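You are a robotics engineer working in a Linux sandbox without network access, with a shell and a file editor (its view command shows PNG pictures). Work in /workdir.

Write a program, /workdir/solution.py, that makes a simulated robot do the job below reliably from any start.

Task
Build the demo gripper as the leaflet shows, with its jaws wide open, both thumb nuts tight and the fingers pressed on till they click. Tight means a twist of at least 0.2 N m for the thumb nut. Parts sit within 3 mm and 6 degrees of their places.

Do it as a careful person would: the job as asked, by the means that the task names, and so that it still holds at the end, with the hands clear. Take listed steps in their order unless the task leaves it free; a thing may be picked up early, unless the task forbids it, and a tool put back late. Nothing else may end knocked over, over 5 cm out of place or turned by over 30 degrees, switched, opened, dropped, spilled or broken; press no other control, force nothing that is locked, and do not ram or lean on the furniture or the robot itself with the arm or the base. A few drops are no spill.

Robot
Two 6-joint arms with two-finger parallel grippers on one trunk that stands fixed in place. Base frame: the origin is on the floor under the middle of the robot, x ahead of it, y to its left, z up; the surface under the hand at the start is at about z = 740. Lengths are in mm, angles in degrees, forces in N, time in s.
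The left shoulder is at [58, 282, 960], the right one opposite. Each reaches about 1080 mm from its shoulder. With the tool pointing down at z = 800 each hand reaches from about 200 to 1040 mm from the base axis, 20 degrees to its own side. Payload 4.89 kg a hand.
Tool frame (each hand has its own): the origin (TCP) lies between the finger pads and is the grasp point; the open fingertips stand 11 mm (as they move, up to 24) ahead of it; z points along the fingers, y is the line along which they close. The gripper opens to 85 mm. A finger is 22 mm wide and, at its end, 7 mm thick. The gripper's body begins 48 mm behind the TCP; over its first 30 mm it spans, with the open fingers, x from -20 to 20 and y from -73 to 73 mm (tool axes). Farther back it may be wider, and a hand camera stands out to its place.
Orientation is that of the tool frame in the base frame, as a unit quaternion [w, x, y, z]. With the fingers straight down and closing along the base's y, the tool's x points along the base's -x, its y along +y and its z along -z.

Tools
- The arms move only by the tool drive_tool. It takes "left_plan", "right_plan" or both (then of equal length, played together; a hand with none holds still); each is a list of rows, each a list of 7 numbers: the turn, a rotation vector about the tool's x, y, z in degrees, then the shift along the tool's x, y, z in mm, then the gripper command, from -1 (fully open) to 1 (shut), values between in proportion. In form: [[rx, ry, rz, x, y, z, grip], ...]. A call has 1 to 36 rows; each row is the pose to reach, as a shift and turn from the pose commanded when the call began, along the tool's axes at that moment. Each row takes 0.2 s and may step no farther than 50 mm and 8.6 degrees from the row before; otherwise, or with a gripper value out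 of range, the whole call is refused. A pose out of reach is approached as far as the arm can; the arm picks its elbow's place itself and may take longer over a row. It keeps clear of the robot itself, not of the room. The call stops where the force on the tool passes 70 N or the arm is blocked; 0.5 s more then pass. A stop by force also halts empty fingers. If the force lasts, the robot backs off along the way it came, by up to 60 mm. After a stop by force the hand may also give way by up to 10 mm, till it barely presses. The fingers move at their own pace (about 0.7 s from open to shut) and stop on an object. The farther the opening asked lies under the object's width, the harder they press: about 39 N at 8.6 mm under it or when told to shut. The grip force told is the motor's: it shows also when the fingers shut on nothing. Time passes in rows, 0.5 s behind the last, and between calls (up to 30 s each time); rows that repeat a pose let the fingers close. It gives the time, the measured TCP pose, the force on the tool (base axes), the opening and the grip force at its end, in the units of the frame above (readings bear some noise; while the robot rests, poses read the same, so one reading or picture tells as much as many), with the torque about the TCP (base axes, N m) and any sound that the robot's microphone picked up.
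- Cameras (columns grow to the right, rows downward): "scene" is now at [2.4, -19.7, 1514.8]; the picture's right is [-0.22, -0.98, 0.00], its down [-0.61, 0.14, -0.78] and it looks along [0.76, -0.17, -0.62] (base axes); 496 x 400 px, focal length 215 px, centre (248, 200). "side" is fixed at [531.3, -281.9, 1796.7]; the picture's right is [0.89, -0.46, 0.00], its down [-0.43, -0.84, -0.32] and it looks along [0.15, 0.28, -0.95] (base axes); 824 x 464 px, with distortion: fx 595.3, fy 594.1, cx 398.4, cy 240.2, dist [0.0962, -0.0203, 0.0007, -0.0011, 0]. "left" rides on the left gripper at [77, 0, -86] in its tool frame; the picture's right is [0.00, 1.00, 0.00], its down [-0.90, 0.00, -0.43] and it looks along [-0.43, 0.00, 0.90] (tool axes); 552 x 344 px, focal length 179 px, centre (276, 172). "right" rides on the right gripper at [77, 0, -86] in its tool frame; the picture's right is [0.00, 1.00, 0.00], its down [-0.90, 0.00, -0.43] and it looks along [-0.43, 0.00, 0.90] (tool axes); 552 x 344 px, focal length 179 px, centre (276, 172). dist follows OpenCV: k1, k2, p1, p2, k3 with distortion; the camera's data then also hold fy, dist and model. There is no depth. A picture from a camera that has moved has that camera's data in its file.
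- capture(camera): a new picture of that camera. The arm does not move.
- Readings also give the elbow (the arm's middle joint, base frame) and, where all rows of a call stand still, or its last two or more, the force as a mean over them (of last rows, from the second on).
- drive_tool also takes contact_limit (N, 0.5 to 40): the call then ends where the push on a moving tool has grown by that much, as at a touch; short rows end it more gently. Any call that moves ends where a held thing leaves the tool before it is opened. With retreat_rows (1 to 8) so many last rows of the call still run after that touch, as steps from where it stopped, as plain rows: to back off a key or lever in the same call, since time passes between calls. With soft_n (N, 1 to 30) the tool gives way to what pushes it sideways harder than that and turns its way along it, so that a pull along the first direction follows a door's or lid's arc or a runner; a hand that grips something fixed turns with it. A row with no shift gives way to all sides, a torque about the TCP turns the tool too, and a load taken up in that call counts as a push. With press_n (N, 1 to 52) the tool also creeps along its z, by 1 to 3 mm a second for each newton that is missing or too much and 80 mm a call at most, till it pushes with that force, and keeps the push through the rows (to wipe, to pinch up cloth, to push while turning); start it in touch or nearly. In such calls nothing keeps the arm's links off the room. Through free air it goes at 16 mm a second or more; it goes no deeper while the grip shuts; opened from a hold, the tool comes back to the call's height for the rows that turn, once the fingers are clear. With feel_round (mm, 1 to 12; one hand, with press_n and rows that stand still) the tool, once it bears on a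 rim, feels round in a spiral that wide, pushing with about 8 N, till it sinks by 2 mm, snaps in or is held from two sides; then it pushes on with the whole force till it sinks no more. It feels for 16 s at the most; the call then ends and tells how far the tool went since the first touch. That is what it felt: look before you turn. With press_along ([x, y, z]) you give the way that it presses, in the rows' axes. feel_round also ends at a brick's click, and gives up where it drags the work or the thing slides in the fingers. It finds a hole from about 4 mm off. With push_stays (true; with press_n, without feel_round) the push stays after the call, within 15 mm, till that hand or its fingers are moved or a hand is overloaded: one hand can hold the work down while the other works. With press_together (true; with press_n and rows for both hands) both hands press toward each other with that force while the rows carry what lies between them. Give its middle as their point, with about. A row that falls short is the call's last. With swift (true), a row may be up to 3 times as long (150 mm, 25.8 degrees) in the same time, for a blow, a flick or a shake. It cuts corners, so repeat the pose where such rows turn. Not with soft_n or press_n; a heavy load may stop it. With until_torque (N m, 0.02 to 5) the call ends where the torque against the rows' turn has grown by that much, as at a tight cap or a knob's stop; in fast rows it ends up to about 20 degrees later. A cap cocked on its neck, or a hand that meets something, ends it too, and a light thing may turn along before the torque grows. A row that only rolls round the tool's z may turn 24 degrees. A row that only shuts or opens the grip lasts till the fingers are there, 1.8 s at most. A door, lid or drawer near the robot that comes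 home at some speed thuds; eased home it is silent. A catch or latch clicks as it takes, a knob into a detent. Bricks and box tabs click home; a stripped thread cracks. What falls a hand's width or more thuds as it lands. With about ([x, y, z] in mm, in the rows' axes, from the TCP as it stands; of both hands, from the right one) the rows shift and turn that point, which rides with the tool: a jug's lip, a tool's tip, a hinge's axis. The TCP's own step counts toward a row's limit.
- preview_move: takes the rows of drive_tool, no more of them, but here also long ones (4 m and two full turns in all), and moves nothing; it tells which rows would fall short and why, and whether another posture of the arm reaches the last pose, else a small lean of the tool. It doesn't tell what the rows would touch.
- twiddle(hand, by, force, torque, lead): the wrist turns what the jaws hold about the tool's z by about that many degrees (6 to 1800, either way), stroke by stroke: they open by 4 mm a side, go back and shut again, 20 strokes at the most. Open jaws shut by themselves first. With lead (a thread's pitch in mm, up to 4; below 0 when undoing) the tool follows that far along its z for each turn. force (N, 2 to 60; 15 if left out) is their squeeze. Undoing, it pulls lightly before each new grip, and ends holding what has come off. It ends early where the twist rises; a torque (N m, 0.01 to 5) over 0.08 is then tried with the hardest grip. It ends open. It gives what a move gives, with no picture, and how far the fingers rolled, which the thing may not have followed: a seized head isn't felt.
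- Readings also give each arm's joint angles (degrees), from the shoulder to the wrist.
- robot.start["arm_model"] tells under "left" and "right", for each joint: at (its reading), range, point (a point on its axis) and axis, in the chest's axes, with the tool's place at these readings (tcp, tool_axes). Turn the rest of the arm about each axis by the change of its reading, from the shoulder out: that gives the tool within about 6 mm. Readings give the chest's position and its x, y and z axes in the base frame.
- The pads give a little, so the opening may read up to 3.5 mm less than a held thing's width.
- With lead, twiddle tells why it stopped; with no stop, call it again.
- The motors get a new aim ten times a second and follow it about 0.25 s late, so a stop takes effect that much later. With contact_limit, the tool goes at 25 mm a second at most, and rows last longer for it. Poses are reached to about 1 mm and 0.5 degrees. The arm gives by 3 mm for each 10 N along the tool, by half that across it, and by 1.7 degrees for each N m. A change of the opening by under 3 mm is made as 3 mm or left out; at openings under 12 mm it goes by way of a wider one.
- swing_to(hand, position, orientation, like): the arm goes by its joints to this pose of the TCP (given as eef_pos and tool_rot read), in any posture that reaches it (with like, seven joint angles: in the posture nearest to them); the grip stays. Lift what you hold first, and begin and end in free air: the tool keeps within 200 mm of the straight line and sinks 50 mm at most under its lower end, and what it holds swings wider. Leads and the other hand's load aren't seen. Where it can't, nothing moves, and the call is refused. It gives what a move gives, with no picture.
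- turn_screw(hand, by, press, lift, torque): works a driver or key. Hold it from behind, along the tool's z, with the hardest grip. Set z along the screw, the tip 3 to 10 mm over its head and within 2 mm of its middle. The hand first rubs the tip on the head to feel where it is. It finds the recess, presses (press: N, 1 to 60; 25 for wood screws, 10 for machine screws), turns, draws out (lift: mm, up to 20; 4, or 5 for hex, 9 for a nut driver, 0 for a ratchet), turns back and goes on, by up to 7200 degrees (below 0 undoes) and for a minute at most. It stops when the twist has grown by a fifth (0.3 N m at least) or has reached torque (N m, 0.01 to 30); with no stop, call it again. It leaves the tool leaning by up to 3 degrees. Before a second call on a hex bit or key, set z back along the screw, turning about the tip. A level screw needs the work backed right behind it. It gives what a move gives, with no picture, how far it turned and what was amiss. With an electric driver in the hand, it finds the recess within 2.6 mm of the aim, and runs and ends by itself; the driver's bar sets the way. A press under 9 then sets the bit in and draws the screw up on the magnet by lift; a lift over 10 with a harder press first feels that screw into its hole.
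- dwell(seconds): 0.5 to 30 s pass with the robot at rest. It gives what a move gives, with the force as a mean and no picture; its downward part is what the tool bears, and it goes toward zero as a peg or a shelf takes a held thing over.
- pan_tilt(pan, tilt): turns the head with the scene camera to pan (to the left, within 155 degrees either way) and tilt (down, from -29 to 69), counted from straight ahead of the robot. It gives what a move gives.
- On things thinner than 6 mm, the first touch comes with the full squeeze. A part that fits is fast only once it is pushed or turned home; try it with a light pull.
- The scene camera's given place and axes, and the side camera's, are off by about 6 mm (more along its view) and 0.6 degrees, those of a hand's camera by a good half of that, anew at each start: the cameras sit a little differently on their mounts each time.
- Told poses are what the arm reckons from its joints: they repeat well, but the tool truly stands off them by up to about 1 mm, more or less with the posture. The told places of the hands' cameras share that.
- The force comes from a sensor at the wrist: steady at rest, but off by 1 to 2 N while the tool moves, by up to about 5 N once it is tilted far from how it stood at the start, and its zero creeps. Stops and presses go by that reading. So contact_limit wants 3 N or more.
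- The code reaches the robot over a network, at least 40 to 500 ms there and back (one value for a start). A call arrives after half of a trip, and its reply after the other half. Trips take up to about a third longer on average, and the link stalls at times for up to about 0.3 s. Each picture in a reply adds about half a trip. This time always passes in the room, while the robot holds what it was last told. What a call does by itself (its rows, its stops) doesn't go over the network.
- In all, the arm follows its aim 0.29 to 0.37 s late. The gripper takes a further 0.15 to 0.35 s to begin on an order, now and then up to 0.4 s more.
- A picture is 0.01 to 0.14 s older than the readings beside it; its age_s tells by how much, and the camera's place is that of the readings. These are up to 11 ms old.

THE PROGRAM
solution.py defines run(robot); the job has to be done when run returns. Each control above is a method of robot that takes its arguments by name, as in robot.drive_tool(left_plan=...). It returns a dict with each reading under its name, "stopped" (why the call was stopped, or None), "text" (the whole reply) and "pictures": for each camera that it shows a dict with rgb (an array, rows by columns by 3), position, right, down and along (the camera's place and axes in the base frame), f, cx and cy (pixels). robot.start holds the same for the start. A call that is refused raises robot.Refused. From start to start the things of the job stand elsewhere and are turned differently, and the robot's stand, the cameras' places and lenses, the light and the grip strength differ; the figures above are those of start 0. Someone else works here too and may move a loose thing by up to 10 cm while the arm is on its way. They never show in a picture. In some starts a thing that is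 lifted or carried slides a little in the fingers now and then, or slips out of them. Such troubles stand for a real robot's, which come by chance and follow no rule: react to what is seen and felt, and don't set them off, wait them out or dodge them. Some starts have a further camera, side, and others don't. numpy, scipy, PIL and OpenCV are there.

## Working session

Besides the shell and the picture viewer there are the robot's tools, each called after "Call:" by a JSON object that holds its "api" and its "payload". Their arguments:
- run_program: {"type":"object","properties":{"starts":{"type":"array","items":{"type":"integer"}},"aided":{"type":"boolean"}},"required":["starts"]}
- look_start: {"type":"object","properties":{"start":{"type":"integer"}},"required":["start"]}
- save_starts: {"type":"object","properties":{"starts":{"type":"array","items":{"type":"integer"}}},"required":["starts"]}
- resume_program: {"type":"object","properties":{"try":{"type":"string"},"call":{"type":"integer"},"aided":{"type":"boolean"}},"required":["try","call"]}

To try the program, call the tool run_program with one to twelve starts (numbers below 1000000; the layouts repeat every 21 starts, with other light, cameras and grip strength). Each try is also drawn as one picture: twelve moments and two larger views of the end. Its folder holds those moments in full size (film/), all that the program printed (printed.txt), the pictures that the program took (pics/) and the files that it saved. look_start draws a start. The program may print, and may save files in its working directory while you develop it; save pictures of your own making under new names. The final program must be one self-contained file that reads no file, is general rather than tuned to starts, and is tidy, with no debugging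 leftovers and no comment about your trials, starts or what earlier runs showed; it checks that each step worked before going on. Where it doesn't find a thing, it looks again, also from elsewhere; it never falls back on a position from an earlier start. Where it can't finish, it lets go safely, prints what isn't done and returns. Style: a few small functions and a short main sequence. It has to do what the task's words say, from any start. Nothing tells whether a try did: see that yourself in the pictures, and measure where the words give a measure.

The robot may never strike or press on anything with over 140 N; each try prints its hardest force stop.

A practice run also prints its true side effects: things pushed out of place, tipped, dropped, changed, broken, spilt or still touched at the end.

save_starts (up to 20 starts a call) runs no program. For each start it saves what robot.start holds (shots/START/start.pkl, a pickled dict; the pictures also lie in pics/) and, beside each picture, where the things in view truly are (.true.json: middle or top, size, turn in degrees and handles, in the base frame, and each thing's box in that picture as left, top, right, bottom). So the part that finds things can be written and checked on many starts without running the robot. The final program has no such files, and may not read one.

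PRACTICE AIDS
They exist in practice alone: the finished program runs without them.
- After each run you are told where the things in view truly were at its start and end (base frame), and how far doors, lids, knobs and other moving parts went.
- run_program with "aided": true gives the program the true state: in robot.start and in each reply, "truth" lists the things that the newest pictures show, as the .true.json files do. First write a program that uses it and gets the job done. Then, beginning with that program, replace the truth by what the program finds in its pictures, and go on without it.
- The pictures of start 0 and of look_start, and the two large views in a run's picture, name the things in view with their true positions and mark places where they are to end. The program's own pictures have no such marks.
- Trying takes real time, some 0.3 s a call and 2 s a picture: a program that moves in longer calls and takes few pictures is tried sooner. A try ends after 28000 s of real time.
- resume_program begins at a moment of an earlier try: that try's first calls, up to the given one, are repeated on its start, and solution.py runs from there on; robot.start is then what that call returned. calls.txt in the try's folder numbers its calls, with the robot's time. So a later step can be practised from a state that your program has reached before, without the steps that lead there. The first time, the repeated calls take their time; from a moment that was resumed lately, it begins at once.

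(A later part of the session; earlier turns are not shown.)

```bash
cd /workdir; cat src/f_job.py
```

```text
# ---------------------------------------------------------------- the work

# A part's seat in the body's frame (a second one lies opposite), how far above it the part first
# meets the body, and from how near it goes home once it is let go, turned or pressed.
Step = namedtuple('Step', 'kind seat entry near')
STEPS = [Step(BUSH, shift(z=47), 11.3, 5),
         Step(PINION, shift(z=49), 9.3, 4),
         Step(RACK, shift(-49.2, 0, 45), 14.5, 2.5),
         Step(COVER, shift(z=60), 22, 4),
         Step(NUT, shift(0, 37.1, 70), 8.2, 3),
         Step(FINGER, shift(-49.2, 0, 65.5), 16.5, 8)]
THREAD_LENGTH, STROKE = 5, 100  # a nut is run down this far from its seat, by so many degrees at a time
TIGHT = 0.23  # N m, a little over what is asked for


class Builder:
    """Both hands at work on the bench."""

    def __init__(self, robot):
        self.robot, self.bench = robot, Bench()
        self.hands = [Hand(robot, side) for side in ('left', 'right')]

    # moving

    def go(self, hand, *goals, **options):
        """Moves a hand. Returns whether a touch that was asked for ended the move."""
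        def shortfall():
            return np.linalg.norm(hand.tool[:3, 3] - goals[-1][:3, 3])

        stopped = hand.move(*goals, **options)
        if not stopped and shortfall() > 3:
            stopped = hand.move(goals[-1], **options)
        if hand.load and (hand.width < hand.job.width - 5 or 'left the tool' in (stopped or '')):
            self.lose_load(hand)
        if stopped and 'contact_limit' not in options:
            raise Setback(f'the {hand.side} hand was stopped: {stopped}')
        if not stopped and shortfall() > 6:
            raise Setback(f'the {hand.side} hand fell short of its goal')
        return bool(stopped)

    def lose_load(self, hand):
        kind, below = hand.load.kind, apply(hand.tool, hand.load.middle)[:2]
        hand.load, self.bench.dropped = None, kind
        self.bench.shaken.add(kind)
        self.bench.loose.append(Thing(kind, pose((*below, TABLE)), 0))
        raise Setback(f'the {kind.name} slipped out of the {hand.side} hand')

    def raised(self, T):
        """The tool pose T, lifted till an empty hand passes over everything."""
        return up(T, max(0, self.bench.ceiling - hand_shape(20).lowest(T)))

    def travel(self, hand, goal):
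        """Takes an empty hand over everything to a goal, once the other hand is out of the way."""
        for other in self.hands:
            if other is not hand and apart(other.tool, other.park) > 20:
                self.go(other, self.raised(other.tool), other.park)
        self.go(hand, self.raised(hand.tool), self.raised(goal), goal)

    def carry(self, hand, target):
        """Takes the held part to a little above a target pose. Returns a picture from there."""
        self.go(hand, *carrying_path(hand, target @ inv(hand.load.pose), self.bench.cloud()))
        view = hand.look()
        if not hand.refit_load(view):
            raise Setback(f'the {hand.load.kind.name} has slid too far between the pads')
        return view

    def nearest_hand(self, point):
        """The hand that reaches a point best; the one at work is kept if it reaches it well."""
        above = pose((*point[:2], TABLE + 150)) @ DOWN
        return max(self.hands, key=lambda hand: min(hand.slack(above), 40) + (apart(hand.tool, hand.park) > 20))

    # looking

    def look_from(self, hand, T):
        hand.aim_jaws(85)
        self.travel(hand, T)
        return hand.look()

    def look_at(self, hand, point, turn=0):
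        return self.look_from(hand, self.raised(hand.lookout(point, turn)))

    def look_round(self):
        """Views of the body from four sides."""
        middle = self.bench.body.middle
        hand = self.nearest_hand(middle)
        views = [self.look_at(hand, middle, turn) for turn in (-135, -45, 45, 135)]
        self.follow_body(*views)
        return views

    def follow_body(self, *views):
        if not self.bench.refit_body(*views):
            raise Setback('the body is not where it was seen')

    def search_body(self):
        """The dropped part, if it has landed on or against the body."""
        bench = self.bench
        views = [self.look_from(old.hand, bench.body.pose @ tool) for old, tool in bench.album]
        in_place, stray = bench.refit_body(*views), Stray(bench, views, bench.dropped).search()
        if not in_place and not stray:
            self.check_body()
            raise Setback('the body is not where it was seen')
        bench.loose = [thing for thing in bench.loose if thing.quality > 0.5 or apart(thing.pose, bench.body.pose) > 140]
        for view in views:
            bench.note(view, stray)
        if not stray:
            bench.dropped = None
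            bench.keep_album(views)
        return stray

    def survey(self, kinds, least=0):
        """Looks over the table from one place after another, till all parts of these kinds are known."""
        stations = [(hand, pose((760, y * hand.sign, 930), -90 * hand.sign) @ DOWN)
                    for hand in self.hands for y in (400, 220, 40)]
        stations += [(hand, hand.lookout((x, y * hand.sign, TABLE + 80))) for hand in self.hands[::-1]
                     for x, y in ((700, 100), (900, 100), (900, 400), (700, 400))]
        for count, (hand, T) in enumerate(stations):
            if count >= least and all(self.bench.lacks(kind) <= 0 for kind in kinds):
                return
            view = self.look_from(hand, T)
            if hand.mount is MOUNT:
                hand.mount = mount_from_pads(view)
            self.bench.note(view)

    def calibrate(self, hand):
        """Finds the camera's mount more closely, from three looks at a large part."""
        thing = max(self.bench.of(BODY) + self.bench.of(COVER), key=lambda thing: min(hand.slack(thing.pose @ DOWN), -60))
        views = [self.look_at(hand, thing.middle, turn) for turn in (-90, 0, 90)]
        T, _ = fit(views, thing.shape, thing.pose, thing.spread(4, 3, rise_by=2), (8, 5, 3, 2))
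        mount, T, score = mount_from_views(views, thing.shape, T)
        if score < 0.45 or abs(T[2, 3] - TABLE) > 4:
            hand.mount = MOUNT
            raise Setback(f'the {hand.side} camera does not see the {thing.kind.name} where it should')
        hand.mount, thing.pose = mount, up(T, TABLE - T[2, 3])
        hand.bias[2] += TABLE - T[2, 3]

    def prepare(self):
        self.survey(KINDS, least=6)
        if not self.bench.body:
            raise Setback('the body was not found')
        for hand in self.hands[::-1]:
            self.calibrate(hand)
        self.bench.keep_album(self.look_round())

    def locate(self, kind):
        """A loose part of this kind, just seen from close by."""
        bench = self.bench
        for attempt in range(6):
            if attempt == 2:
                bench.shaken.add(kind)
            if not bench.of(kind):
                self.survey([kind])
            if not bench.of(kind):
                break
            guess = max(bench.of(kind), key=lambda thing: thing.quality)
            guess.quality, hand = 0, self.nearest_hand(guess.middle)
            seen = bench.note(self.look_at(hand, guess.middle))
            bench.loose = [thing for thing in bench.loose if thing is not guess]
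            for part in seen:
                if part.kind is kind and np.linalg.norm(part.middle - guess.middle) < 30:
                    if kind not in bench.shaken or self.examine(hand, part):
                        return part
                elif part.kind is kind and part.quality > 0.4 and not bench.of(kind):
                    bench.loose.append(part)
        bench.shaken.add(kind)
        raise Setback(f'no {kind.name} was found')

    def examine(self, hand, part):
        """Tells from three sides how a part lies that may have fallen over. Returns whether it could."""
        sightings = []
        for turn in -90, 0, 90:
            colours = Colours(self.look_at(hand, part.middle, turn))
            for other in self.bench.things:
                if other is not part:
                    colours.take(other)
            outline = grow(colours.view.silhouette(part.shape, part.pose), 3)
            blobs = [blob for colour in part.kind.colours.split() for blob, _ in colours.blobs(colour) if blob[outline].any()]
            if blobs:
                sightings.append((colours, np.any(blobs, 0)))
        best = explain(sightings, [Thing(part.kind, rest) for rest in part.kind.rests])
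        if best and best.quality > 0.25:
            part.pose, part.quality = best.pose, best.quality
            return True
        return False

    # handling

    def pick(self, move):
        """Looks at the part once more from just before it, then takes hold of it."""
        hand, part, grasp = move.hand, move.part, move.grasp
        nearest = apply(inv(grasp), part.shape.corners)[:, 2].min()
        before = grasp @ shift(z=min(-45, nearest - fingertip(move.width) - 6))
        hand.aim_jaws(move.width + move.play)
        self.travel(hand, part.pose @ before)
        view = hand.look()
        others = [(thing.shape, thing.pose) for thing in self.bench.things if thing is not part]
        T, score = fit([view], part.shape, part.pose, part.spread(3, 3), (6, 4, 2.5, 1.5, 1.5), others)
        if score < 0.35 or Colours(view).bare(Thing(part.kind, T, shape=part.shape)) > 0.3:
            raise Setback(f'the {part.kind.name} is no longer where it was seen')
        part.pose = T
        self.go(hand, T @ before)
        if self.go(hand, T @ grasp, step=5, contact_limit=8) and np.linalg.norm((hand.tool - T @ grasp)[:3, 3]) > 2.5:
            raise Setback(f'the hand met something on its way to the {part.kind.name}')
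        hand.shut()
        if abs(hand.width - move.width) > 3:
            self.bench.shaken.add(part.kind)
            raise Setback(f'the {part.kind.name} is not between the pads as it should be')
        if part is not self.bench.body:
            view = hand.look()
            part.pose, _ = fit([view], part.shape, T, part.spread(1.5, 2), screens=others)
            self.bench.loose.remove(part)
            hand.load = Thing(part.kind, inv(view.tool) @ part.pose)
            hand.job, hand.held_width, hand.heard = move, hand.width, ''

    def let_go(self, hand):
        hand.load = None
        hand.open(hand.width + RELEASE_PLAY)
        self.go(hand, self.raised(hand.tool))

    def set_down(self, hand, target):
        """Lays the held part on the mat, by touch."""
        self.carry(hand, target)
        goal = target @ inv(hand.load.pose)
        self.go(hand, up(goal, max(10, hand.tool[2, 3] - goal[2, 3])), up(goal, 10))
        self.go(hand, up(goal, -1.5), step=2, contact_limit=5)
        self.bench.loose.append(Thing(hand.load.kind, target))
        self.let_go(hand)

    def put_back(self, hand):
        """Lays down a part that may hang anyhow from the pads: over everything, then straight down by touch."""
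        kind, spot = hand.load.kind, hand.job.part.pose if hand.job.final else hand.job.target
        goal = spot @ hand.job.grasp
        self.go(hand, *(up(self.raised(T), 1.5 * kind.shape.radius) for T in (hand.tool, goal)))
        self.go(hand, goal, step=4, contact_limit=4)
        self.bench.shaken.add(kind)
        self.bench.loose.append(Thing(kind, spot))
        self.let_go(hand)

    def slide_body(self, move):
        self.go(move.hand, move.target @ move.grasp, step=8)
        self.bench.body.pose = move.target
        self.let_go(move.hand)
        self.check_body()
        self.bench.keep_album(self.look_round())

    def check_body(self):
        """Makes sure of the body's place, searching for it if it has been moved."""
        body = self.bench.body
        self.bench.note(self.look_at(self.nearest_hand(body.middle), body.middle))
        if self.bench.body is body and body.quality < 0.4:
            self.survey([], least=6)

    # building

    def install(self, step, number):
        """Brings the first or second part of a kind to a seat, by way of other places where it has to be."""
        bench, kind = self.bench, step.kind
        for _ in range(14):
            if len(bench.fitted(kind)) == number:
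                return self.confirm(bench.built[-1])
            seats = bench.vacant(kind, step.seat)
            if stray := bench.dropped and self.search_body():
                if stray.kind is kind and self.adopt(stray, seats):
                    return None
                bench.loose.append(stray)
                stray.quality, move = 0, plan_rescue(bench, self.hands, stray)
            else:
                entrance = seats[0] @ shift(bench.inward * (kind in (RACK, FINGER)))
                move = next_move(bench, self.hands, self.locate(kind), entrance)
            if not move:
                break
            self.pick(move)
            if move.final:
                self.mount(move.hand, step, seats[0])
            elif move.part is bench.body:
                self.slide_body(move)
            else:
                self.set_down(move.hand, move.target)
        raise Setback(f'the {kind.name} cannot be got at')

    def adopt(self, stray, seats):
        """Counts a part as built in if it has fallen right into a seat. A finger has not clicked by that."""
        bench = self.bench
        for seat in seats:
            if stray.kind is not FINGER and stray.kind.sits(stray.pose, bench.body.pose @ seat):
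                bench.build(bench.built + [Thing(stray.kind, seat)])
                bench.dropped = None
                bench.keep_album(self.look_round())
                return True
        return False

    def mount(self, hand, step, seat):
        """Carries the held part over its seat, lowers it, makes it fast, draws a jaw outward and lets go."""
        bench, load = self.bench, hand.load
        entrance = inv(bench.body.pose) @ hand.job.target
        for _ in range(3):
            self.follow_body(self.carry(hand, bench.body.pose @ entrance))
            goal = bench.body.pose @ entrance @ inv(load.pose)
            self.go(hand, up(goal, max(step.entry + 8, hand.tool[2, 3] - goal[2, 3])), up(goal, step.entry + 8), step=15)
            if self.lower(hand, goal, step) and (step.kind is not FINGER or self.press_on(hand)):
                break
        else:
            raise Setback(f'the {step.kind.name} does not go on')
        hand.load = None
        bench.build(bench.built + [Thing(step.kind, seat)])
        outward = (bench.body.pose @ seat @ inv(load.pose) - hand.tool)[:2, 3]
        if step.kind in (RACK, FINGER) and np.linalg.norm(outward) > 1.2:
            self.go(hand, shift(*outward) @ hand.tool, step=1)
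        self.let_go(hand)

    def lower(self, hand, goal, step):
        """Lowers the held part by touch, feeling round if it stands on a rim. Returns whether it got near its seat."""
        def height():
            return hand.tool[2, 3] - goal[2, 3]

        for _ in range(3):
            before = height()
            if not self.go(hand, up(goal, -1.5), step=1.5, contact_limit=6) or height() < step.near:
                return True
            if before - height() < 0.7:
                break
        if height() > step.entry + 4:
            raise Setback(f'the {step.kind.name} meets something too high above its seat')
        hand.drive([hand.tool] * 6, press_n=8, feel_round=3)
        return height() < step.near and apart(hand.tool, goal) < 5

    def press_on(self, hand):
        """Presses a finger on. Returns whether it clicked."""
        for force in 30, 45:
            if 'snap' not in hand.heard:
                hand.drive([hand.tool] * 10, press_n=force)
        return 'snap' in hand.heard

    def confirm(self, part):
        """Checks by eye that a part sits where it should; for a finger, its click has told that."""
        bench, views = self.bench, self.look_round()
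        offsets = [pose(yaw=a) for a in (0, -10, 10)] if part.kind is PINION else [shift(z=z) for z in (0, 3, 6)]
        T, score = bench.measure(views, part, part.spread(1, 4, 2, 2), offsets)
        if part.kind is not FINGER and (score < 0.42 or not part.kind.sits(T, part.pose)):
            bench.build(bench.built[:-1])
            bench.dropped = part.kind
            bench.shaken.add(part.kind)
            raise Setback(f'the {part.kind.name} does not sit in its place')
        bench.keep_album(views)

    def check_jaws(self):
        self.bench.keep_album(self.look_round())
        if self.bench.inward > 2.5:
            raise Setback('the jaws are not wide open')

    def tighten(self, seat):
        """Runs the last nut down its stud, in strokes that keep clear of the cover's knob, and twists it tight."""
        bench = self.bench
        nut, end = bench.built[-1], seat[2, 3] - THREAD_LENGTH
        stud = (*nut.pose[:2, 3], end + 7.5)
        hand = self.nearest_hand(apply(bench.body.pose, stud))
        middles = [pose(stud, yaw) @ DOWN @ shift(z=-fingertip(25)) for yaw in (90, -90)]
        grasp = min(middles, key=lambda G: abs(hand.twist(bench.body.pose @ G))) @ pose(yaw=-STROKE / 2)
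        hand.aim_jaws(25 + RELEASE_PLAY)
        self.travel(hand, up(bench.body.pose @ grasp, 22))
        free_strokes = (self.look_at_nut(hand, nut) - end) * 360 / STROKE
        start, resists = bench.body.pose @ grasp, False
        self.go(hand, up(start, 22))
        if self.go(hand, start, step=3, contact_limit=8):
            raise Setback('the hand met something on its way to the nut')
        for stroke in range(40):
            resists, torque = self.twist_nut(hand, firmly=resists or stroke >= free_strokes, slowly=resists)
            if self.look_at_nut(hand, nut) < end + 2 and torque > TIGHT:
                return bench.keep_album(self.look_round())
            drift = inv(start) @ bench.body.pose @ grasp
            if np.linalg.norm(drift[:3, 3]) > 2 or abs(yaw_of(drift)) > 2:
                start = start @ drift
            self.go(hand, start)
        raise Setback('the nut does not get tight')

    def look_at_nut(self, hand, nut):
        """Follows the body and a nut on its stud by a picture. Returns the nut's height."""
        bench, view = self.bench, hand.look()
        self.follow_body(view)
        nut.pose, _ = bench.measure([view], nut, [0, 0, 2, 0, 0, 0], [shift(z=z) for z in (0, -2.5, 2.5)])
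        bench.build(bench.built)
        return nut.pose[2, 3]

    def twist_nut(self, hand, firmly, slowly):
        """One stroke on the nut between the jaws: a quick one till it resists, or a slow one with the torque read at rest.

        Returns whether the nut resists, and the highest torque read.
        """
        zero, torque, stopped = hand.torque, 0.0, None
        hand.shut(0 if firmly else 20)
        if abs(hand.width - 25) > 3:
            raise Setback('the nut is not between the pads as it should be')
        if slowly:
            for _ in range(16):
                hand.drive([hand.tool @ pose(yaw=3)])
                torque = max(torque, hand.torque - zero)
                if torque > 1.35 * TIGHT:
                    break
        else:
            stopped = hand.drive([hand.tool @ pose(yaw=a) for a in np.linspace(0, STROKE, 16)[1:]], until_torque=0.17)
        hand.open(25 + RELEASE_PLAY)
        return bool(stopped) or torque > 0.1, torque

    # getting over setbacks

    def empty_hands(self):
        for hand in self.hands:
            if hand.load:
                self.put_back(hand)
            elif hand.grip > 0.45:
                self.let_go(hand)

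    def persist(self, job, *arguments):
        """Does a job, trying again after setbacks. Returns whether it was done."""
        for attempt in range(8):
            try:
                if attempt:
                    self.empty_hands()
                    if self.bench.body and not self.bench.dropped:
                        self.check_body()
                job(*arguments)
                return True
            except (Setback, self.robot.Refused) as why:
                print('Setback:', why)
        return False

    def withdraw(self):
        self.empty_hands()
        for hand in self.hands:
            self.go(hand, self.raised(hand.tool), hand.park)


def run(robot):
    builder = Builder(robot)
    jobs = [('finding the parts', builder.prepare)]
    for step in STEPS:
        for number in range(1, step.kind.count + 1):
            jobs.append((f'fitting {step.kind.name} {number}', builder.install, step, number))
            if step.kind is NUT:
                jobs.append((f'tightening nut {number}', builder.tighten, step.seat))
    jobs.append(('opening the jaws wide', builder.check_jaws))
    while jobs and builder.persist(*jobs[0][1:]):
        jobs.pop(0)
    builder.persist(builder.withdraw)
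    print('Not done: ' + ', '.join(job[0] for job in jobs) if jobs else 'The gripper is built.')
```

```bash
cd /workdir; cat src/z_dev.py src/y_drop.py mk.sh lg.sh ed.py; ls; ls runs | tail -30
```

```text
import pickle as _pk, time as _time, traceback as _tb
np.set_printoptions(precision=2, suppress=True, linewidth=200)
_views, _log, _st = [], [], dict(depth=0, t=0.0, truth=None, calls=0)
def P(T): return f"[{T[0,3]:.1f} {T[1,3]:.1f} {T[2,3]:.1f}] r{turn_of(T).round(1)}"
def L(*a): _log.append(f"{_st['t']:6.1f} #{_st['calls']:<3d} " + '  ' * _st['depth'] + ' '.join(map(str, a)))
def _s(x):
    if isinstance(x, Hand): return x.side
    if isinstance(x, Thing): return f"<{x.kind.name} {P(x.pose)} q{x.quality:.2f}>"
    if isinstance(x, Kind): return x.name
    if isinstance(x, Step): return x.kind.name
    if isinstance(x, Move): return f"Move({x.hand.side} {_s(x.part)} w{x.width}+{x.play} lean {180-tilt_of(x.part.pose@x.grasp):.0f}/{180-tilt_of(x.target@x.grasp):.0f} twist {x.hand.twist(x.part.pose@x.grasp):.0f}/{x.hand.twist(x.target@x.grasp):.0f} G{P(x.grasp)} -> {P(x.target)} {x.final})"
    if isinstance(x, View): return f"view{x.n}"
    if isinstance(x, np.ndarray) and x.shape == (4, 4): return P(x)
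    if isinstance(x, (list, tuple)): return '(' + ', '.join(map(_s, x)) + ')' if len(x) < 12 else '(...)'
    if isinstance(x, float): return f"{x:.2f}"
    if isinstance(x, np.ndarray): return str(x)
    if isinstance(x, (Bench, Builder, Colours, Shape)) or callable(x): return '.'
    return str(x)
def _trace(owner, name, after=None, args=True):
    f = owner[name] if isinstance(owner, dict) else getattr(owner, name)
    def g(*a, **k):
        L(name, *(map(_s, a) if args else ())); _st['depth'] += 1; t0 = _time.process_time()
        try:
            r = f(*a, **k)
            if r is not None or after: L('->', _s(r) if r is not None else '', after(*a) if after else '', f'({_time.process_time()-t0:.1f}s)' if _time.process_time()-t0 > 3 else '')
            return r
        except Setback as e:
            if not getattr(e, 'told', 0): L('!! SETBACK', e); e.told = 1
            raise
        finally: _st['depth'] -= 1
    if isinstance(owner, dict): owner[name] = g
    else: setattr(owner, name, g)
for _n in 'survey locate examine pick set_down put_back adopt search_body look_round slide_body check_body install mount press_on confirm tighten empty_hands withdraw'.split(): _trace(Builder, _n)
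_trace(Builder, 'calibrate', lambda b, h: P(inv(MOUNT) @ h.mount))
_trace(Builder, 'twist_nut'); _trace(Bench, 'keep_album', lambda b, v: f'inward {b.inward:.1f}', args=False); _trace(Stray, 'search', lambda s: '', args=False); _trace(globals(), 'plan_rescue', args=False)
_trace(Builder, 'lower', lambda b, h, goal, step: P(inv(goal) @ h.tool))
_trace(Hand, 'refit_load', lambda h, v: f"{P(h.job.grasp @ h.load.pose)} w{h.width}")
_trace(Bench, 'refit_body', lambda b, *v: _s(b.body))
_trace(Bench, 'measure', args=False); _trace(Bench, 'note', args=False)
_trace(globals(), 'next_move', args=False); _trace(globals(), 'mount_from_pads', args=False); _trace(globals(), 'mount_from_views', args=False)
_fit0 = fit
def fit(views, shape, T, *a, **k):
    r = _fit0(views, shape, T, *a, **k)
    import sys
    if sys._getframe(1).f_code.co_name == 'pick': L('prefit', P(inv(T) @ r[0]), round(r[1], 2))
    return r
_N = {'gripper body': 'body', 'flanged bush': 'bush', 'pinion gear': 'pinion', 'jaw rack': 'rack', 'gripper cover': 'cover', 'thumb nut': 'nut', 'gripper finger': 'finger'}
class _Robot:
    def __init__(s, r): s._r, s.start, s.Refused = r, r.start, r.Refused
    def __getattr__(s, name):
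        def call(**k):
            o = getattr(s._r, name)(**k); _st['calls'] += 1; _st['t'] = o.get('time', _st['t']); _st['truth'] = o.get('truth'); _st['text'] = o.get('text', '')
            if name != 'capture':
                side = k.get('hand') or ('left' if 'left_plan' in k else 'right')
                opts = {a: b for a, b in k.items() if not a.endswith('_plan') and a != 'hand'}
                ex = {a: b for a, b in o.items() if not a.startswith(('left', 'right', 'chest', 'head')) and a not in ('text', 'pictures', 'time', 'truth', 'stopped')}
                _st['after'] = 3 if 'press_n' in k else _st.get('after', 0) - 1
                if _st['after'] > 0 or abs(k.get(side + '_plan', [[0] * 7])[0][2] - 3) < 1e-6 or o['stopped'] or ex or opts or len(k.get(side + '_plan', ())) <= 2 and k[side + '_plan'][0][:6] == [0] * 6:
                    L(' .', name[:5], side[0], opts, 'at', o[side + '_eef_pos'], 'F', o[side + '_contact_force'], 'M', o[side + '_torque'], 'w', o[side + '_grip_width'], 'g', o[side + '_grasp_force'], str(o['stopped'] or '')[:110], ex or '')
                if 'feel_round' in k: L('   ', o['text'][-300:].replace('\n', ' | '))
            else: _st['pic'] = o['pictures'][k['camera']]
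            return o
        return call
_look0 = Hand.look
def _look(self):
    v = _look0(self); v.n = len(_views); pic = dict(_st['pic']); pic['rgb'] = cv2.imencode('.png', np.asarray(pic['rgb']))[1]
    _views.append(dict(pic=pic, side=self.side, width=self.width, mount=self.mount, bias=self.bias.copy(), body=_st['b'].bench.body and _st['b'].bench.body.pose, built=[(p.kind.name, p.pose) for p in _st['b'].bench.built], time=_st['t'], truth=_st['truth'], load=self.load and (self.load.kind.name, self.load.pose), tag=''))
    odd = [f"{_N[t['name']]} {t['centre']} y{t['yaw']} t{t['tilt']}" for t in _st['truth'] or [] if t['name'] in _N and (t['tilt'] > 2 or self.load and _N[t['name']] == self.load.kind.name)]
    if self.load and _st['truth']:
        c = [t for t in _st['truth'] if _N.get(t['name']) == self.load.kind.name]
        if c: odd.append('INHAND ' + str(min((apply(inv(v.tool), t['centre']) - self.load.middle for t in c), key=np.linalg.norm).round(1)))
    L(f'look view{v.n}', self.side[0], P(v.tool), 'TRUE' if odd else '', *odd)
    return v
Hand.look = _look
_go0 = Builder.go
def _go(self, hand, *goals, **k):
    try: return _go0(self, hand, *goals, **k)
    except Setback as e:
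        if 'short' in str(e): L('SHORT', P(hand.tool), 'goal', P(goals[-1]), 'slack', hand.slack(goals[-1]), 'twist', hand.twist(goals[-1]), _st['text'][:900].replace('\n', ' | '))
        raise
Builder.go = _go
_init0 = Builder.__init__
def _init(self, robot): _st['b'] = self; _init0(self, robot)
Builder.__init__ = _init
_lose0 = Builder.lose_load
def _lose(self, hand):
    kind = hand.load.kind
    try: _lose0(self, hand)
    except Setback:
        d = apart(hand.tool, self.bench.body.pose)
        L('DROP', kind.name, 'after', round(_st['t'] - _st.get('tp', 0), 1), 'tool z', round(hand.tool[2, 3]), 'from body', round(d))
        raise
Builder.lose_load = _lose
_pick0 = Builder.pick
def _pick(self, move): _pick0(self, move); _st['tp'] = _st['t']; _st['picks'] = _st.get('picks', 0) + 1
Builder.pick = _pick
_run0 = run
def run(robot):
    try:
        _run0(_Robot(robot))
    except BaseException:
        L(_tb.format_exc()); raise
    finally:
        print('robot time', _st['t'], 'calls', _st['calls'], 'picks', _st.get('picks'), 'cpu', round(_time.process_time()))
        _pk.dump(_views, open('views.pkl', 'wb')); open('log.txt', 'w').write('\n'.join(_log) + '\n')
_search0 = Builder.search_body
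def _search(self):
    kind, first, album = self.bench.dropped, len(_views), self.bench.album
    try:
        r = _search0(self); return r
    finally:
        B = self.bench.body.pose
        for v, (old, _) in zip(_views[first:], album): v['tag'] = ('drop', kind.name, old.n)
        c = {tuple(t['centre']): t for v in _views[first:] for t in v['truth'] or [] if _N.get(t['name']) == kind.name}
        known = [apply(B @ p.pose, p.shape.middle) for p in self.bench.built if p.kind is kind]
        c = [(apply(inv(B), t['centre']).round().astype(int).tolist(), t['tilt']) for t in c.values() if all(np.linalg.norm(t['centre'] - m) > 3 for m in known)]
        r = locals().get('r')
        print(' search', kind.name, 'v', first, 'true', [x for x in c if np.hypot(*x[0][:2]) < 150], 'found', r and (apply(inv(B), r.middle).round().astype(int).tolist(), round(tilt_of(r.pose))))
Builder.search_body = _search

# dev: drop parts on purpose near the body
import random as _rnd
_carry0 = Builder.carry
def _carry(self, hand, target):
    if 'k' not in _st:
        _rnd.seed(int(np.asarray(self.robot.start['pictures']['left']['rgb']).sum())); _st['k'] = _rnd.sample(range(9), 4)
    n = len(self.bench.built)
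    if not hand.job.final or n not in _st['k']: return _carry0(self, hand, target)
    _st['k'].remove(n)
    goal = target @ inv(hand.load.pose); path = carrying_path(hand, goal, self.bench.cloud()); kind = hand.load.kind
    poses = [T for A, B in zip((hand.tool, *path), path) for T in hand.between(A, B, 40)]
    d = _rnd.uniform(0, 60); i = next(i for i, T in enumerate(poses) if apart(T, goal) <= d + 1e-6)
    poses[i] = shift(_rnd.uniform(-4, 4), _rnd.uniform(-4, 4)) @ poses[i]
    hand.move(*poses[:i + 1]); hand.open(hand.width + 6)
    self.lose_load(hand)
Builder.carry = _carry
#!/bin/bash
cd /workdir; cat src/a_geo.py src/b_vis.py src/c_find.py src/d_hand.py src/e_bench.py src/f_job.py "$@" > solution.py; python3 -c "import runpy; runpy.run_path('solution.py')"; wc -l solution.py
#!/bin/bash
grep -v ' \. drive . {} .*"[lr].* joints allow[^}]*}$' runs/$1/log.txt | sed 's/{"[lr].* joints allow[^]]*]//; s/stopped in row \([0-9]*\) ([a-z]* hand): the force on the tool changed.*/TOUCH\1/; s/  */ /g' | grep -v 'note$\|refit_body\|refit_load\|next_move$\|pick \.\|measure$\|inward_of'
def sub(f,a,b):
    f='src/'+f; s=open(f).read(); assert s.count(a)==1,(f,a,s.count(a)); open(f,'w').write(s.replace(a,b))
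def between(f,a,b,new):
    f='src/'+f; s=open(f).read(); i=s.index(a); j=s.index(b,i) if b else len(s); open(f,'w').write(s[:i]+new+s[j:])
base.py
c1.py
c2.py
c3.py
crop.py
dr1.py
dr2.py
dr3.py
dr4.py
e1.pkl
e1.py
e2.py
e3.py
ed.py
ex1.py
ex2.py
ex3.py
ex4.py
f2.py
g.py
g1.py
ld.py
lg.sh
lib0.py
lst.py
m1.py
m2.py
m3.py
m4.py
m5.py
mL.pkl
mL2.pkl
mL3.pkl
mR3.pkl
meas.py
mk.sh
mont.py
nuts.py
nuts2.py
nuts3.py
o1.txt
o2.txt
p1.py
p2.py
p3.py
pics
q1.py
q2.py
q3.py
runs
s1.py
shapes0.py
shots
solution.py
src
src_v1
src_v2
start0
sv.py
t1.py
up.py
v
vis.py
x0.py
x1.py
x2.py
x3.py
015_start59
015_start60
015_start61
015_start62
015_start63
015_start64
015_start65
015_start66
015_start67
015_start68
016_start69
016_start70
016_start71
016_start72
016_start73
016_start74
017_start75
017_start76
017_start77
017_start78
017_start79
017_start80
018_start81
018_start82
018_start83
018_start84
018_start85
018_start86
018_start87
018_start88
```

```bash
cd /workdir; ./mk.sh src/z_dev.py; ./lg.sh 018_start84 | cut -c1-260 | grep -n 'install\|Move\|SETBACK\|slide\|-> (<' | head -70; cat runs/018_start84/printed.txt | head -30; cat p3.py; cat dr4.py; cat ld.py base.py
```

```text
1720 solution.py
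5: 7.6 #3 -> (<cover [803.0 218.6 740.0] r[ 0. 0. 10.9] q0.86>, <rack [672.7 131.6 740.0] r[ -0. -0. -132.5] q0.36>, <pinion [656.1 254.5 740.0] r[ 0. 0. -7.6] q0.31>) 
7: 16.6 #5 -> (<cover [803.2 220.6 740.0] r[ 0. 0. 10.9] q0.84>, <rack [847.7 -16.9 740.0] r[ -0. -0. -114.8] q0.45>, <rack [673.6 134.6 740.0] r[ -0. -0. -130.4] q0.51>, <pinion [655.6 255.7 740.0] r[ 0. 0. 19.6] q0.74>) 
9: 21.5 #7 -> (<finger [878.1 49.1 740.0] r[ 0. 0. 142.3] q0.43>, <finger [830.4 -123.5 740.0] r[ 0. 0. 163.7] q0.48>, <bush [934.8 -62.2 740.0] r[0. 0. 0.] q0.61>, <rack [673.3 136.5 740.0] r[ -0. -0. -132.1] q0.57>, <rack [847.5 -13.7 740.0] r[ -0. -0. -114.7]
13: 32.8 #10 -> (<nut [755.3 -341.0 740.0] r[0. 0. 0.] q0.66>, <nut [879.7 -186.8 740.0] r[0. 0. 0.] q0.48>) 
16: 41.4 #12 -> (<finger [828.5 -121.0 740.0] r[ 0. 0. 161.9] q0.62>, <rack [846.2 -13.8 740.0] r[ -0. -0. -114.7] q0.69>, <nut [755.0 -340.2 740.0] r[0. 0. 0.] q0.69>, <nut [879.9 -185.3 740.0] r[0. 0. 0.] q0.81>) 
19: 45.5 #14 -> (<cover [802.0 221.3 740.0] r[ 0. 0. 10.9] q0.44>, <finger [828.5 -121.3 740.0] r[ 0. 0. 162.] q0.33>, <finger [876.3 49.3 740.0] r[ 0. 0. 142.7] q0.30>, <bush [932.1 -61.5 740.0] r[0. 0. 0.] q0.63>, <rack [846.0 -13.6 740.0] r[ -0. -0. -115.] q0.
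43: 105.7 #36 install . bush 1
46: 117.6 #40 -> (<finger [876.0 49.5 740.0] r[ 0. 0. 141.3] q0.59>, <finger [828.3 -120.8 740.0] r[ 0. 0. 160.5] q0.59>, <bush [932.9 -60.9 740.0] r[0. 0. 0.] q0.62>, <rack [846.0 -13.1 740.0] r[ -0. -0. -114.6] q0.69>, <nut [880.0 -184.0 740.0] r[0. 0. 0.] q0.7
48: 117.6 #40 -> Move(right <bush [932.9 -60.9 740.0] r[0. 0. 0.] q0.62> w12+14 lean 15/15 twist 1/5 G[-5.3 -1.4 29.7] r[-21.6 163.7 2.8] -> [760.0 -160.0 740.0] r[0. 0. 0.] False) 
61: 145.3 #54 -> (<finger [828.9 -120.4 740.0] r[ 0. 0. 159.7] q0.49>, <bush [759.3 -159.4 740.0] r[0. 0. 0.] q0.56>, <nut [755.4 -339.4 740.0] r[0. 0. 0.] q0.66>, <nut [880.3 -183.9 740.0] r[0. 0. 0.] q0.74>) 
63: 145.3 #54 -> Move(right <bush [759.3 -159.4 740.0] r[0. 0. 0.] q0.56> w12+14 lean 0/0 twist 5/4 G[-0.0 -0.0 27.4] r[-23.5 178.5 0. ] -> [686.5 -36.0 787.0] r[0. 0. 9.6] True) 
87: 188.2 #74 install . pinion 1
90: 198.8 #77 -> (<cover [804.1 221.8 740.0] r[ 0. 0. 10.9] q0.65>, <rack [674.5 135.9 740.0] r[ -0. -0. -132.2] q0.71>, <pinion [656.7 256.2 740.0] r[ 0. 0. 19.5] q0.75>) 
92: 198.8 #77 -> Move(left <pinion [656.7 256.2 740.0] r[ 0. 0. 19.5] q0.75> w27.3+14 lean 0/0 twist 7/-10 G[-0.0 0.0 25.8] r[ 23.5 178.5 -0. ] -> [686.3 -35.5 789.0] r[ 0. 0. -20.6] True) 
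100: 215.0 #85 !! SETBACK the pinion slipped out of the left hand
102: 215.0 #85 install . pinion 1
111: 238.9 #94 -> (<finger [828.6 -121.4 740.0] r[ 0. 0. 161.4] q0.52>, <rack [845.5 -13.3 740.0] r[ -0. -0. -114.9] q0.70>, <nut [879.6 -184.1 740.0] r[0. 0. 0.] q0.66>, <pinion [674.4 133.8 753.7] r[ 63.7 -63.5 0.2] q0.27>) 
112: 238.9 #94 -> (<cover [802.2 220.9 740.0] r[ 0. 0. 11.1] q0.79>, <finger [830.1 -122.1 740.0] r[ 0. 0. 157.2] q0.35>, <rack [673.8 135.5 740.0] r[ -0. -0. -132.] q0.73>, <rack [846.2 -13.2 740.0] r[ -0. -0. -114.7] q0.40>, <nut [872.0 -178.4 740.0] r[0. 0. 0.]
113: 238.9 #94 -> (<finger [829.0 -120.5 740.0] r[ 0. 0. 161.2] q0.48>, <nut [879.7 -183.7 740.0] r[0. 0. 0.] q0.65>, <rack [846.6 -12.4 740.0] r[ -0. -0. -115.3] q0.44>, <rack [673.8 137.1 740.0] r[ -0. -0. -131.1] q0.37>) 
114: 238.9 #94 -> (<cover [801.2 221.8 740.0] r[ 0. 0. 10.6] q0.84>, <finger [875.5 49.2 740.0] r[ 0. 0. 141.1] q0.49>, <rack [845.3 -13.0 740.0] r[ -0. -0. -115.1] q0.67>, <rack [672.5 137.0 740.0] r[ -0. -0. -132.7] q0.35>) 
119: 238.9 #94 -> Move(right <pinion [700.7 -25.0 786.9] r[-11. 7.7 -7.2] q0.56> w27.3+8 lean 16/22 twist -15/5 G[-8.8 -2.4 27.0] r[-20.6 156.3 4.1] -> [760.0 -160.0 740.0] r[0. 0. 0.] False) (6.2s)
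123: 282.6 #99 !! SETBACK the pinion is not between the pads as it should be
125: 287.1 #102 install . pinion 1
134: 307.6 #110 -> (<finger [828.6 -121.8 740.0] r[ 0. 0. 160.9] q0.52>, <rack [845.3 -13.4 740.0] r[ -0. -0. -114.7] q0.72>, <rack [673.4 135.1 740.0] r[ -0. -0. -132.3] q0.27>, <nut [879.6 -184.5 740.0] r[0. 0. 0.] q0.69>) 
135: 307.6 #110 -> (<cover [802.1 220.8 740.0] r[ 0. 0. 11.1] q0.77>, <finger [829.8 -122.0 740.0] r[ 0. 0. 158.3] q0.36>, <rack [673.7 135.4 740.0] r[ -0. -0. -132.] q0.72>, <rack [846.4 -13.1 740.0] r[ -0. -0. -114.3] q0.40>, <nut [871.5 -178.0 740.0] r[0. 0. 0.
136: 307.6 #110 -> (<finger [829.0 -120.1 740.0] r[ 0. 0. 162.4] q0.48>, <nut [879.5 -183.2 740.0] r[0. 0. 0.] q0.64>, <rack [846.7 -12.0 740.0] r[ -0. -0. -115.3] q0.42>, <rack [673.8 137.6 740.0] r[ -0. -0. -130.9] q0.37>) 
137: 307.6 #110 -> (<cover [801.2 221.7 740.0] r[ 0. 0. 10.6] q0.83>, <finger [875.5 49.1 740.0] r[ 0. 0. 141.1] q0.49>, <rack [845.3 -13.1 740.0] r[ -0. -0. -115.] q0.69>, <rack [672.6 136.8 740.0] r[ -0. -0. -133.9] q0.35>) 
142: 307.6 #110 -> Move(right <pinion [701.9 -21.3 786.4] r[-2.3 9.2 81.6] q0.54> w27.3+8 lean 2/8 twist 45/-2 G[-1.1 0.3 28.9] r[ 22.5 171.1 -1.5] -> [740.0 80.0 740.0] r[ 0. 0. 40.] False) (7.3s)
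161: 381.6 #130 -> (<finger [828.7 -121.3 740.0] r[ 0. 0. 161.3] q0.49>, <rack [845.5 -13.1 740.0] r[ -0. -0. -114.9] q0.71>, <pinion [739.6 79.2 740.0] r[ 0. 0. 10.5] q0.82>, <nut [879.7 -184.1 740.0] r[0. 0. 0.] q0.70>) 
163: 381.6 #130 -> (<cover [802.5 220.8 740.0] r[ 0. 0. 11.1] q0.79>, <finger [830.5 -122.4 740.0] r[ 0. 0. 157.1] q0.32>, <rack [673.9 135.4 740.0] r[ -0. -0. -132.] q0.74>, <rack [846.3 -13.3 740.0] r[ -0. -0. -114.1] q0.39>, <pinion [740.3 79.2 740.0] r[ 0. 0. 
165: 381.6 #130 -> (<finger [829.0 -120.3 740.0] r[ 0. 0. 162.3] q0.51>, <nut [879.6 -183.4 740.0] r[0. 0. 0.] q0.67>, <rack [846.4 -12.3 740.0] r[ -0. -0. -115.] q0.38>, <rack [673.7 137.3 740.0] r[ -0. -0. -131.6] q0.34>, <pinion [740.3 80.1 740.0] r[ 0. 0. 10.8
167: 381.6 #130 -> (<cover [801.3 221.6 740.0] r[ 0. 0. 10.6] q0.84>, <finger [875.5 49.1 740.0] r[ 0. 0. 141.2] q0.56>, <rack [845.3 -12.9 740.0] r[ -0. -0. -114.7] q0.69>, <rack [672.8 137.0 740.0] r[ -0. -0. -132.8] q0.32>, <pinion [739.3 80.2 740.0] r[ 0. 0. 1
173: 394.2 #132 -> (<cover [802.4 221.8 740.0] r[ 0. 0. 10.8] q0.27>, <finger [828.7 -121.1 740.0] r[ 0. 0. 159.8] q0.55>, <rack [673.6 135.6 740.0] r[ -0. -0. -132.2] q0.70>, <rack [846.2 -13.2 740.0] r[ -0. -0. -115.2] q0.58>, <pinion [739.9 79.5 740.0] r[ 0. 0.
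180: 409.8 #138 -> Move(right <pinion [739.7 79.6 740.0] r[ 0. 0. 10.1] q0.74> w27.3+14 lean 0/0 twist -2/3 G[-0.0 -0.0 25.8] r[-23.5 178.5 0. ] -> [686.3 -36.4 789.0] r[0. 0. 9.] True) 
205: 455.7 #158 install . rack 1
209: 462.1 #160 -> (<cover [803.3 221.6 740.0] r[ 0. 0. 11.] q0.49>, <rack [846.5 -13.4 740.0] r[ -0. -0. -115.5] q0.55>, <rack [673.3 136.1 740.0] r[ -0. -0. -132.1] q0.71>) 
211: 462.1 #160 -> Move(right <body [685.8 -36.0 740.0] r[ 0. 0. 68.7] q0.60> w58+14 lean 0/0 twist 49/51 G[-28.0 0.0 45.4] r[ -0. -180. -0.] -> [685.8 -56.0 740.0] r[ 0. 0. 68.7] False) (3.5s)
215: 477.4 #165 slide_body . Move(right <body [686.2 -36.5 740.0] r[ 0. 0. 69.1] q0.60> w58+14 lean 0/0 twist 50/51 G[-28.0 0.0 45.4] r[ -0. -180. -0.] -> [685.8 -56.0 740.0] r[ 0. 0. 68.7] False)
219: 487.2 #170 -> (<rack [674.0 136.0 740.0] r[ -0. -0. -132.1] q0.69>, <rack [847.2 -12.5 740.0] r[ -0. -0. -114.5] q0.65>, <nut [755.5 -339.3 740.0] r[0. 0. 0.] q0.63>, <nut [880.7 -184.0 740.0] r[0. 0. 0.] q0.27>) 
233: 513.9 #180 -> (<cover [803.2 221.6 740.0] r[ 0. 0. 11.1] q0.49>, <rack [846.6 -13.6 740.0] r[ -0. -0. -115.4] q0.57>, <rack [673.2 136.2 740.0] r[ -0. -0. -131.8] q0.69>) 
235: 513.9 #180 -> Move(left <cover [801.3 221.6 740.0] r[ 0. 0. 10.6] q0.84> w22+14 lean 0/0 twist 16/0 G[0.0 -0.0 31.1] r[ -0. -180. -0.] -> [820.0 280.0 740.0] r[0. 0. 0.] False) (3.4s)
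248: 549.4 #195 -> (<cover [820.9 280.3 740.0] r[0. 0. 0.1] q0.33>, <rack [674.0 136.6 740.0] r[ -0. -0. -132.1] q0.70>) 
250: 549.4 #195 !! SETBACK the rack cannot be got at
255: 555.0 #197 -> (<finger [830.9 -121.1 740.0] r[ 0. 0. 157.9] q0.42>, <rack [674.3 136.3 740.0] r[ -0. -0. -131.9] q0.69>, <nut [882.1 -184.0 740.0] r[0. 0. 0.] q0.52>) 
256: 555.0 #197 install . rack 1
260: 559.0 #199 -> (<cover [820.6 280.0 740.0] r[ 0. 0. -0.] q0.35>, <rack [675.1 136.4 740.0] r[ -0. -0. -129.6] q0.57>) 
262: 559.0 #199 !! SETBACK the rack cannot be got at
267: 564.6 #201 -> (<finger [830.8 -121.4 740.0] r[ 0. 0. 157.9] q0.40>, <rack [674.5 136.2 740.0] r[ -0. -0. -132.] q0.70>, <nut [881.9 -184.1 740.0] r[0. 0. 0.] q0.50>) 
268: 564.6 #201 install . rack 1
272: 568.6 #203 -> (<cover [820.9 280.1 740.0] r[0. 0. 0.1] q0.34>, <rack [674.6 136.3 740.0] r[ -0. -0. -132.5] q0.67>) 
274: 568.6 #203 !! SETBACK the rack cannot be got at
279: 574.4 #205 -> (<finger [831.2 -121.8 740.0] r[ 0. 0. 154.9] q0.42>, <rack [674.8 136.1 740.0] r[ -0. -0. -132.1] q0.69>, <nut [873.4 -178.7 740.0] r[0. 0. 0.] q0.30>) 
280: 574.4 #205 install . rack 1
284: 578.4 #207 -> (<cover [820.9 280.1 740.0] r[0. 0. 0.1] q0.33>, <rack [674.4 136.3 740.0] r[ -0. -0. -132.2] q0.67>) 
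286: 578.4 #207 !! SETBACK the rack cannot be got at
291: 584.0 #209 -> (<finger [831.1 -121.3 740.0] r[ 0. 0. 158.5] q0.37>, <rack [674.5 136.1 740.0] r[ -0. -0. -132.1] q0.68>, <nut [873.3 -178.7 740.0] r[0. 0. 0.] q0.33>) 
292: 584.0 #209 install . rack 1
296: 588.0 #211 -> (<cover [820.8 279.9 740.0] r[0. 0. 0.1] q0.33>, <rack [674.7 136.0 740.0] r[ -0. -0. -132.8] q0.63>) 
298: 588.0 #211 !! SETBACK the rack cannot be got at
303: 593.7 #213 -> (<finger [831.0 -121.7 740.0] r[ 0. 0. 157.8] q0.44>, <rack [674.2 136.2 740.0] r[ -0. -0. -132.] q0.71>, <nut [882.1 -184.3 740.0] r[0. 0. 0.] q0.48>) 
304: 593.7 #213 install . rack 1
308: 597.9 #215 -> (<cover [820.7 280.0 740.0] r[0. 0. 0.] q0.33>, <rack [675.4 135.9 740.0] r[ -0. -0. -131.2] q0.58>) 
310: 597.9 #215 !! SETBACK the rack cannot be got at
315: 603.6 #217 -> (<finger [831.0 -121.7 740.0] r[ 0. 0. 157.] q0.45>, <rack [674.3 136.2 740.0] r[ -0. -0. -132.1] q0.69>, <nut [873.5 -179.2 740.0] r[0. 0. 0.] q0.27>) 
316: 603.6 #217 install . rack 1
320: 607.7 #219 -> (<cover [820.5 280.0 740.0] r[ 0. 0. -0.1] q0.33>, <rack [674.5 136.4 740.0] r[ -0. -0. -132.5] q0.65>) 
322: 607.7 #219 !! SETBACK the rack cannot be got at
327: 613.3 #221 -> (<finger [830.6 -121.8 740.0] r[ 0. 0. 157.] q0.42>, <rack [674.1 135.9 740.0] r[ -0. -0. -132.1] q0.71>, <nut [872.7 -179.0 740.0] r[0. 0. 0.] q0.29>) 
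328: 613.3 #221 install . rack 1
332: 617.3 #223 -> (<cover [820.2 280.0 740.0] r[0. 0. 0.1] q0.34>, <rack [675.0 136.1 740.0] r[ -0. -0. -130.8] q0.56>) 
Setback: the pinion slipped out of the left hand
 search pinion v 31 true [([17, -10, 51], 12)] found ([16, -10, 52], 13)
Setback: the pinion is not between the pads as it should be
 search pinion v 36 true [([21, -10, 51], 9)] found ([21, -9, 51], 9)
 search pinion v 43 true [([128, -8, 5], 0)] found None
Setback: the rack cannot be got at
Setback: the rack cannot be got at
Setback: the rack cannot be got at
Setback: the rack cannot be got at
Setback: the rack cannot be got at
Setback: the rack cannot be got at
Setback: the rack cannot be got at
Setback: the rack cannot be got at
Not done: fitting rack 1, fitting rack 2, fitting cover 1, fitting nut 1, tightening nut 1, fitting nut 2, tightening nut 2, fitting finger 1, fitting finger 2, opening the jaws wide
robot time 625.2 calls 225 picks 7 cpu 137
from p1 import *
rng=np.random.default_rng(0)
for n,(k,S) in enumerate(SEATS):
  if n not in (0,2): continue
  for ri,rest in enumerate(k.rests[1:]):
    res=[]
    for trial in range(5):
        b,hands=setup(int(rng.choice([0,2,4,5,6,7,8,9,11,14,15,17,18,19])))
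        for k2,S2 in SEATS[:n]:
            b.built.append(Thing(k2,S2))
            if b.of(k2): b.loose.remove(b.of(k2)[0])
        b.body.shape=b.assembly()
        if not b.of(k): continue
        p=b.of(k)[0]; t=rng.uniform(0,0.5); xy=p.pose[:2,3]*(1-t)+t*b.body.pose[:2,3]
        p.pose=pose((*xy,TABLE),rng.uniform(0,360))@rest
        if KDTree(b.cloud(without=p)[:,:2]).query(p.cloud[:,:2])[0].min()<3: continue
        t0=time.time(); res.append(' '.join(job(b,hands,k,S,p)).replace(k.name+':','')+f' ({time.time()-t0:.0f}s)')
    print(k.name,round(tilt_of(rest)),rest[2,:3].round(1),' | '.join(res),flush=True)
import sys,time
from dr2 import *
class R: start=pickle.load(open('shots/0/start.pkl','rb'))
for s in sys.argv[1:]:
    b,new,kind,tr=case(s); hands=[Hand(R,x) for x in ('left','right')]
    b.mat=np.array([(560,-480),(1020,-480),(1020,480),(560,480)],np.float32)
    p=Thing(kind,pickle.load(open(f'v/stray{s}.pkl','rb'))); b.loose=[p]; t0=time.time()
    m=plan_rescue(b,hands,p)
    print(s,kind.name,tr,m and (m.part.kind.name,m.hand.side,m.width,m.play,'lean',round(180-tilt_of(m.part.pose@m.grasp)),round(180-tilt_of(m.target@m.grasp)),'target tilt',round(tilt_of(m.target)),'tip',apply(m.grasp,(0,0,fingertip(m.width))).round(1)),round(time.time()-t0),flush=True)
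import pickle,glob,cv2,numpy as np
def views(run):
    V=pickle.load(open(f'runs/{run}/views.pkl','rb'))
    for v in V:
        if v['pic']['rgb'].ndim<3: v['pic']['rgb']=cv2.imdecode(v['pic']['rgb'],1)
    return V
def bgr(v): return np.ascontiguousarray(v['pic']['rgb'][...,::-1])
def sheet(ims,out,cols,sc=1,names=None):
    ims=[cv2.resize(i,None,fx=sc,fy=sc,interpolation=cv2.INTER_CUBIC) if sc!=1 else i.copy() for i in ims]
    if names:
        for i,n in zip(ims,names): cv2.putText(i,str(n),(3,14),0,0.5,(0,255,255),1)
    h=max(i.shape[0] for i in ims); w=max(i.shape[1] for i in ims)
    ims=[cv2.copyMakeBorder(i,0,h-i.shape[0],0,w-i.shape[1],0) for i in ims]
    while len(ims)%cols: ims.append(np.zeros_like(ims[0]))
    cv2.imwrite(out,np.vstack([np.hstack(ims[i:i+cols]) for i in range(0,len(ims),cols)]))
import runpy,pickle,cv2,numpy as np,types,sys
from ld import *
def load(*files):
    ns={}
    exec(compile(''.join(open(f).read() for f in files),'cat','exec'),ns); return ns
class FH:
    def __init__(s,d,mount=None): s.mount=d['mount'] if mount is None else mount; s.width=d['width']; s.side=d['side']; s.bias=d.get('bias',np.zeros(3))
np.set_printoptions(precision=2,suppress=True,linewidth=200)
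```

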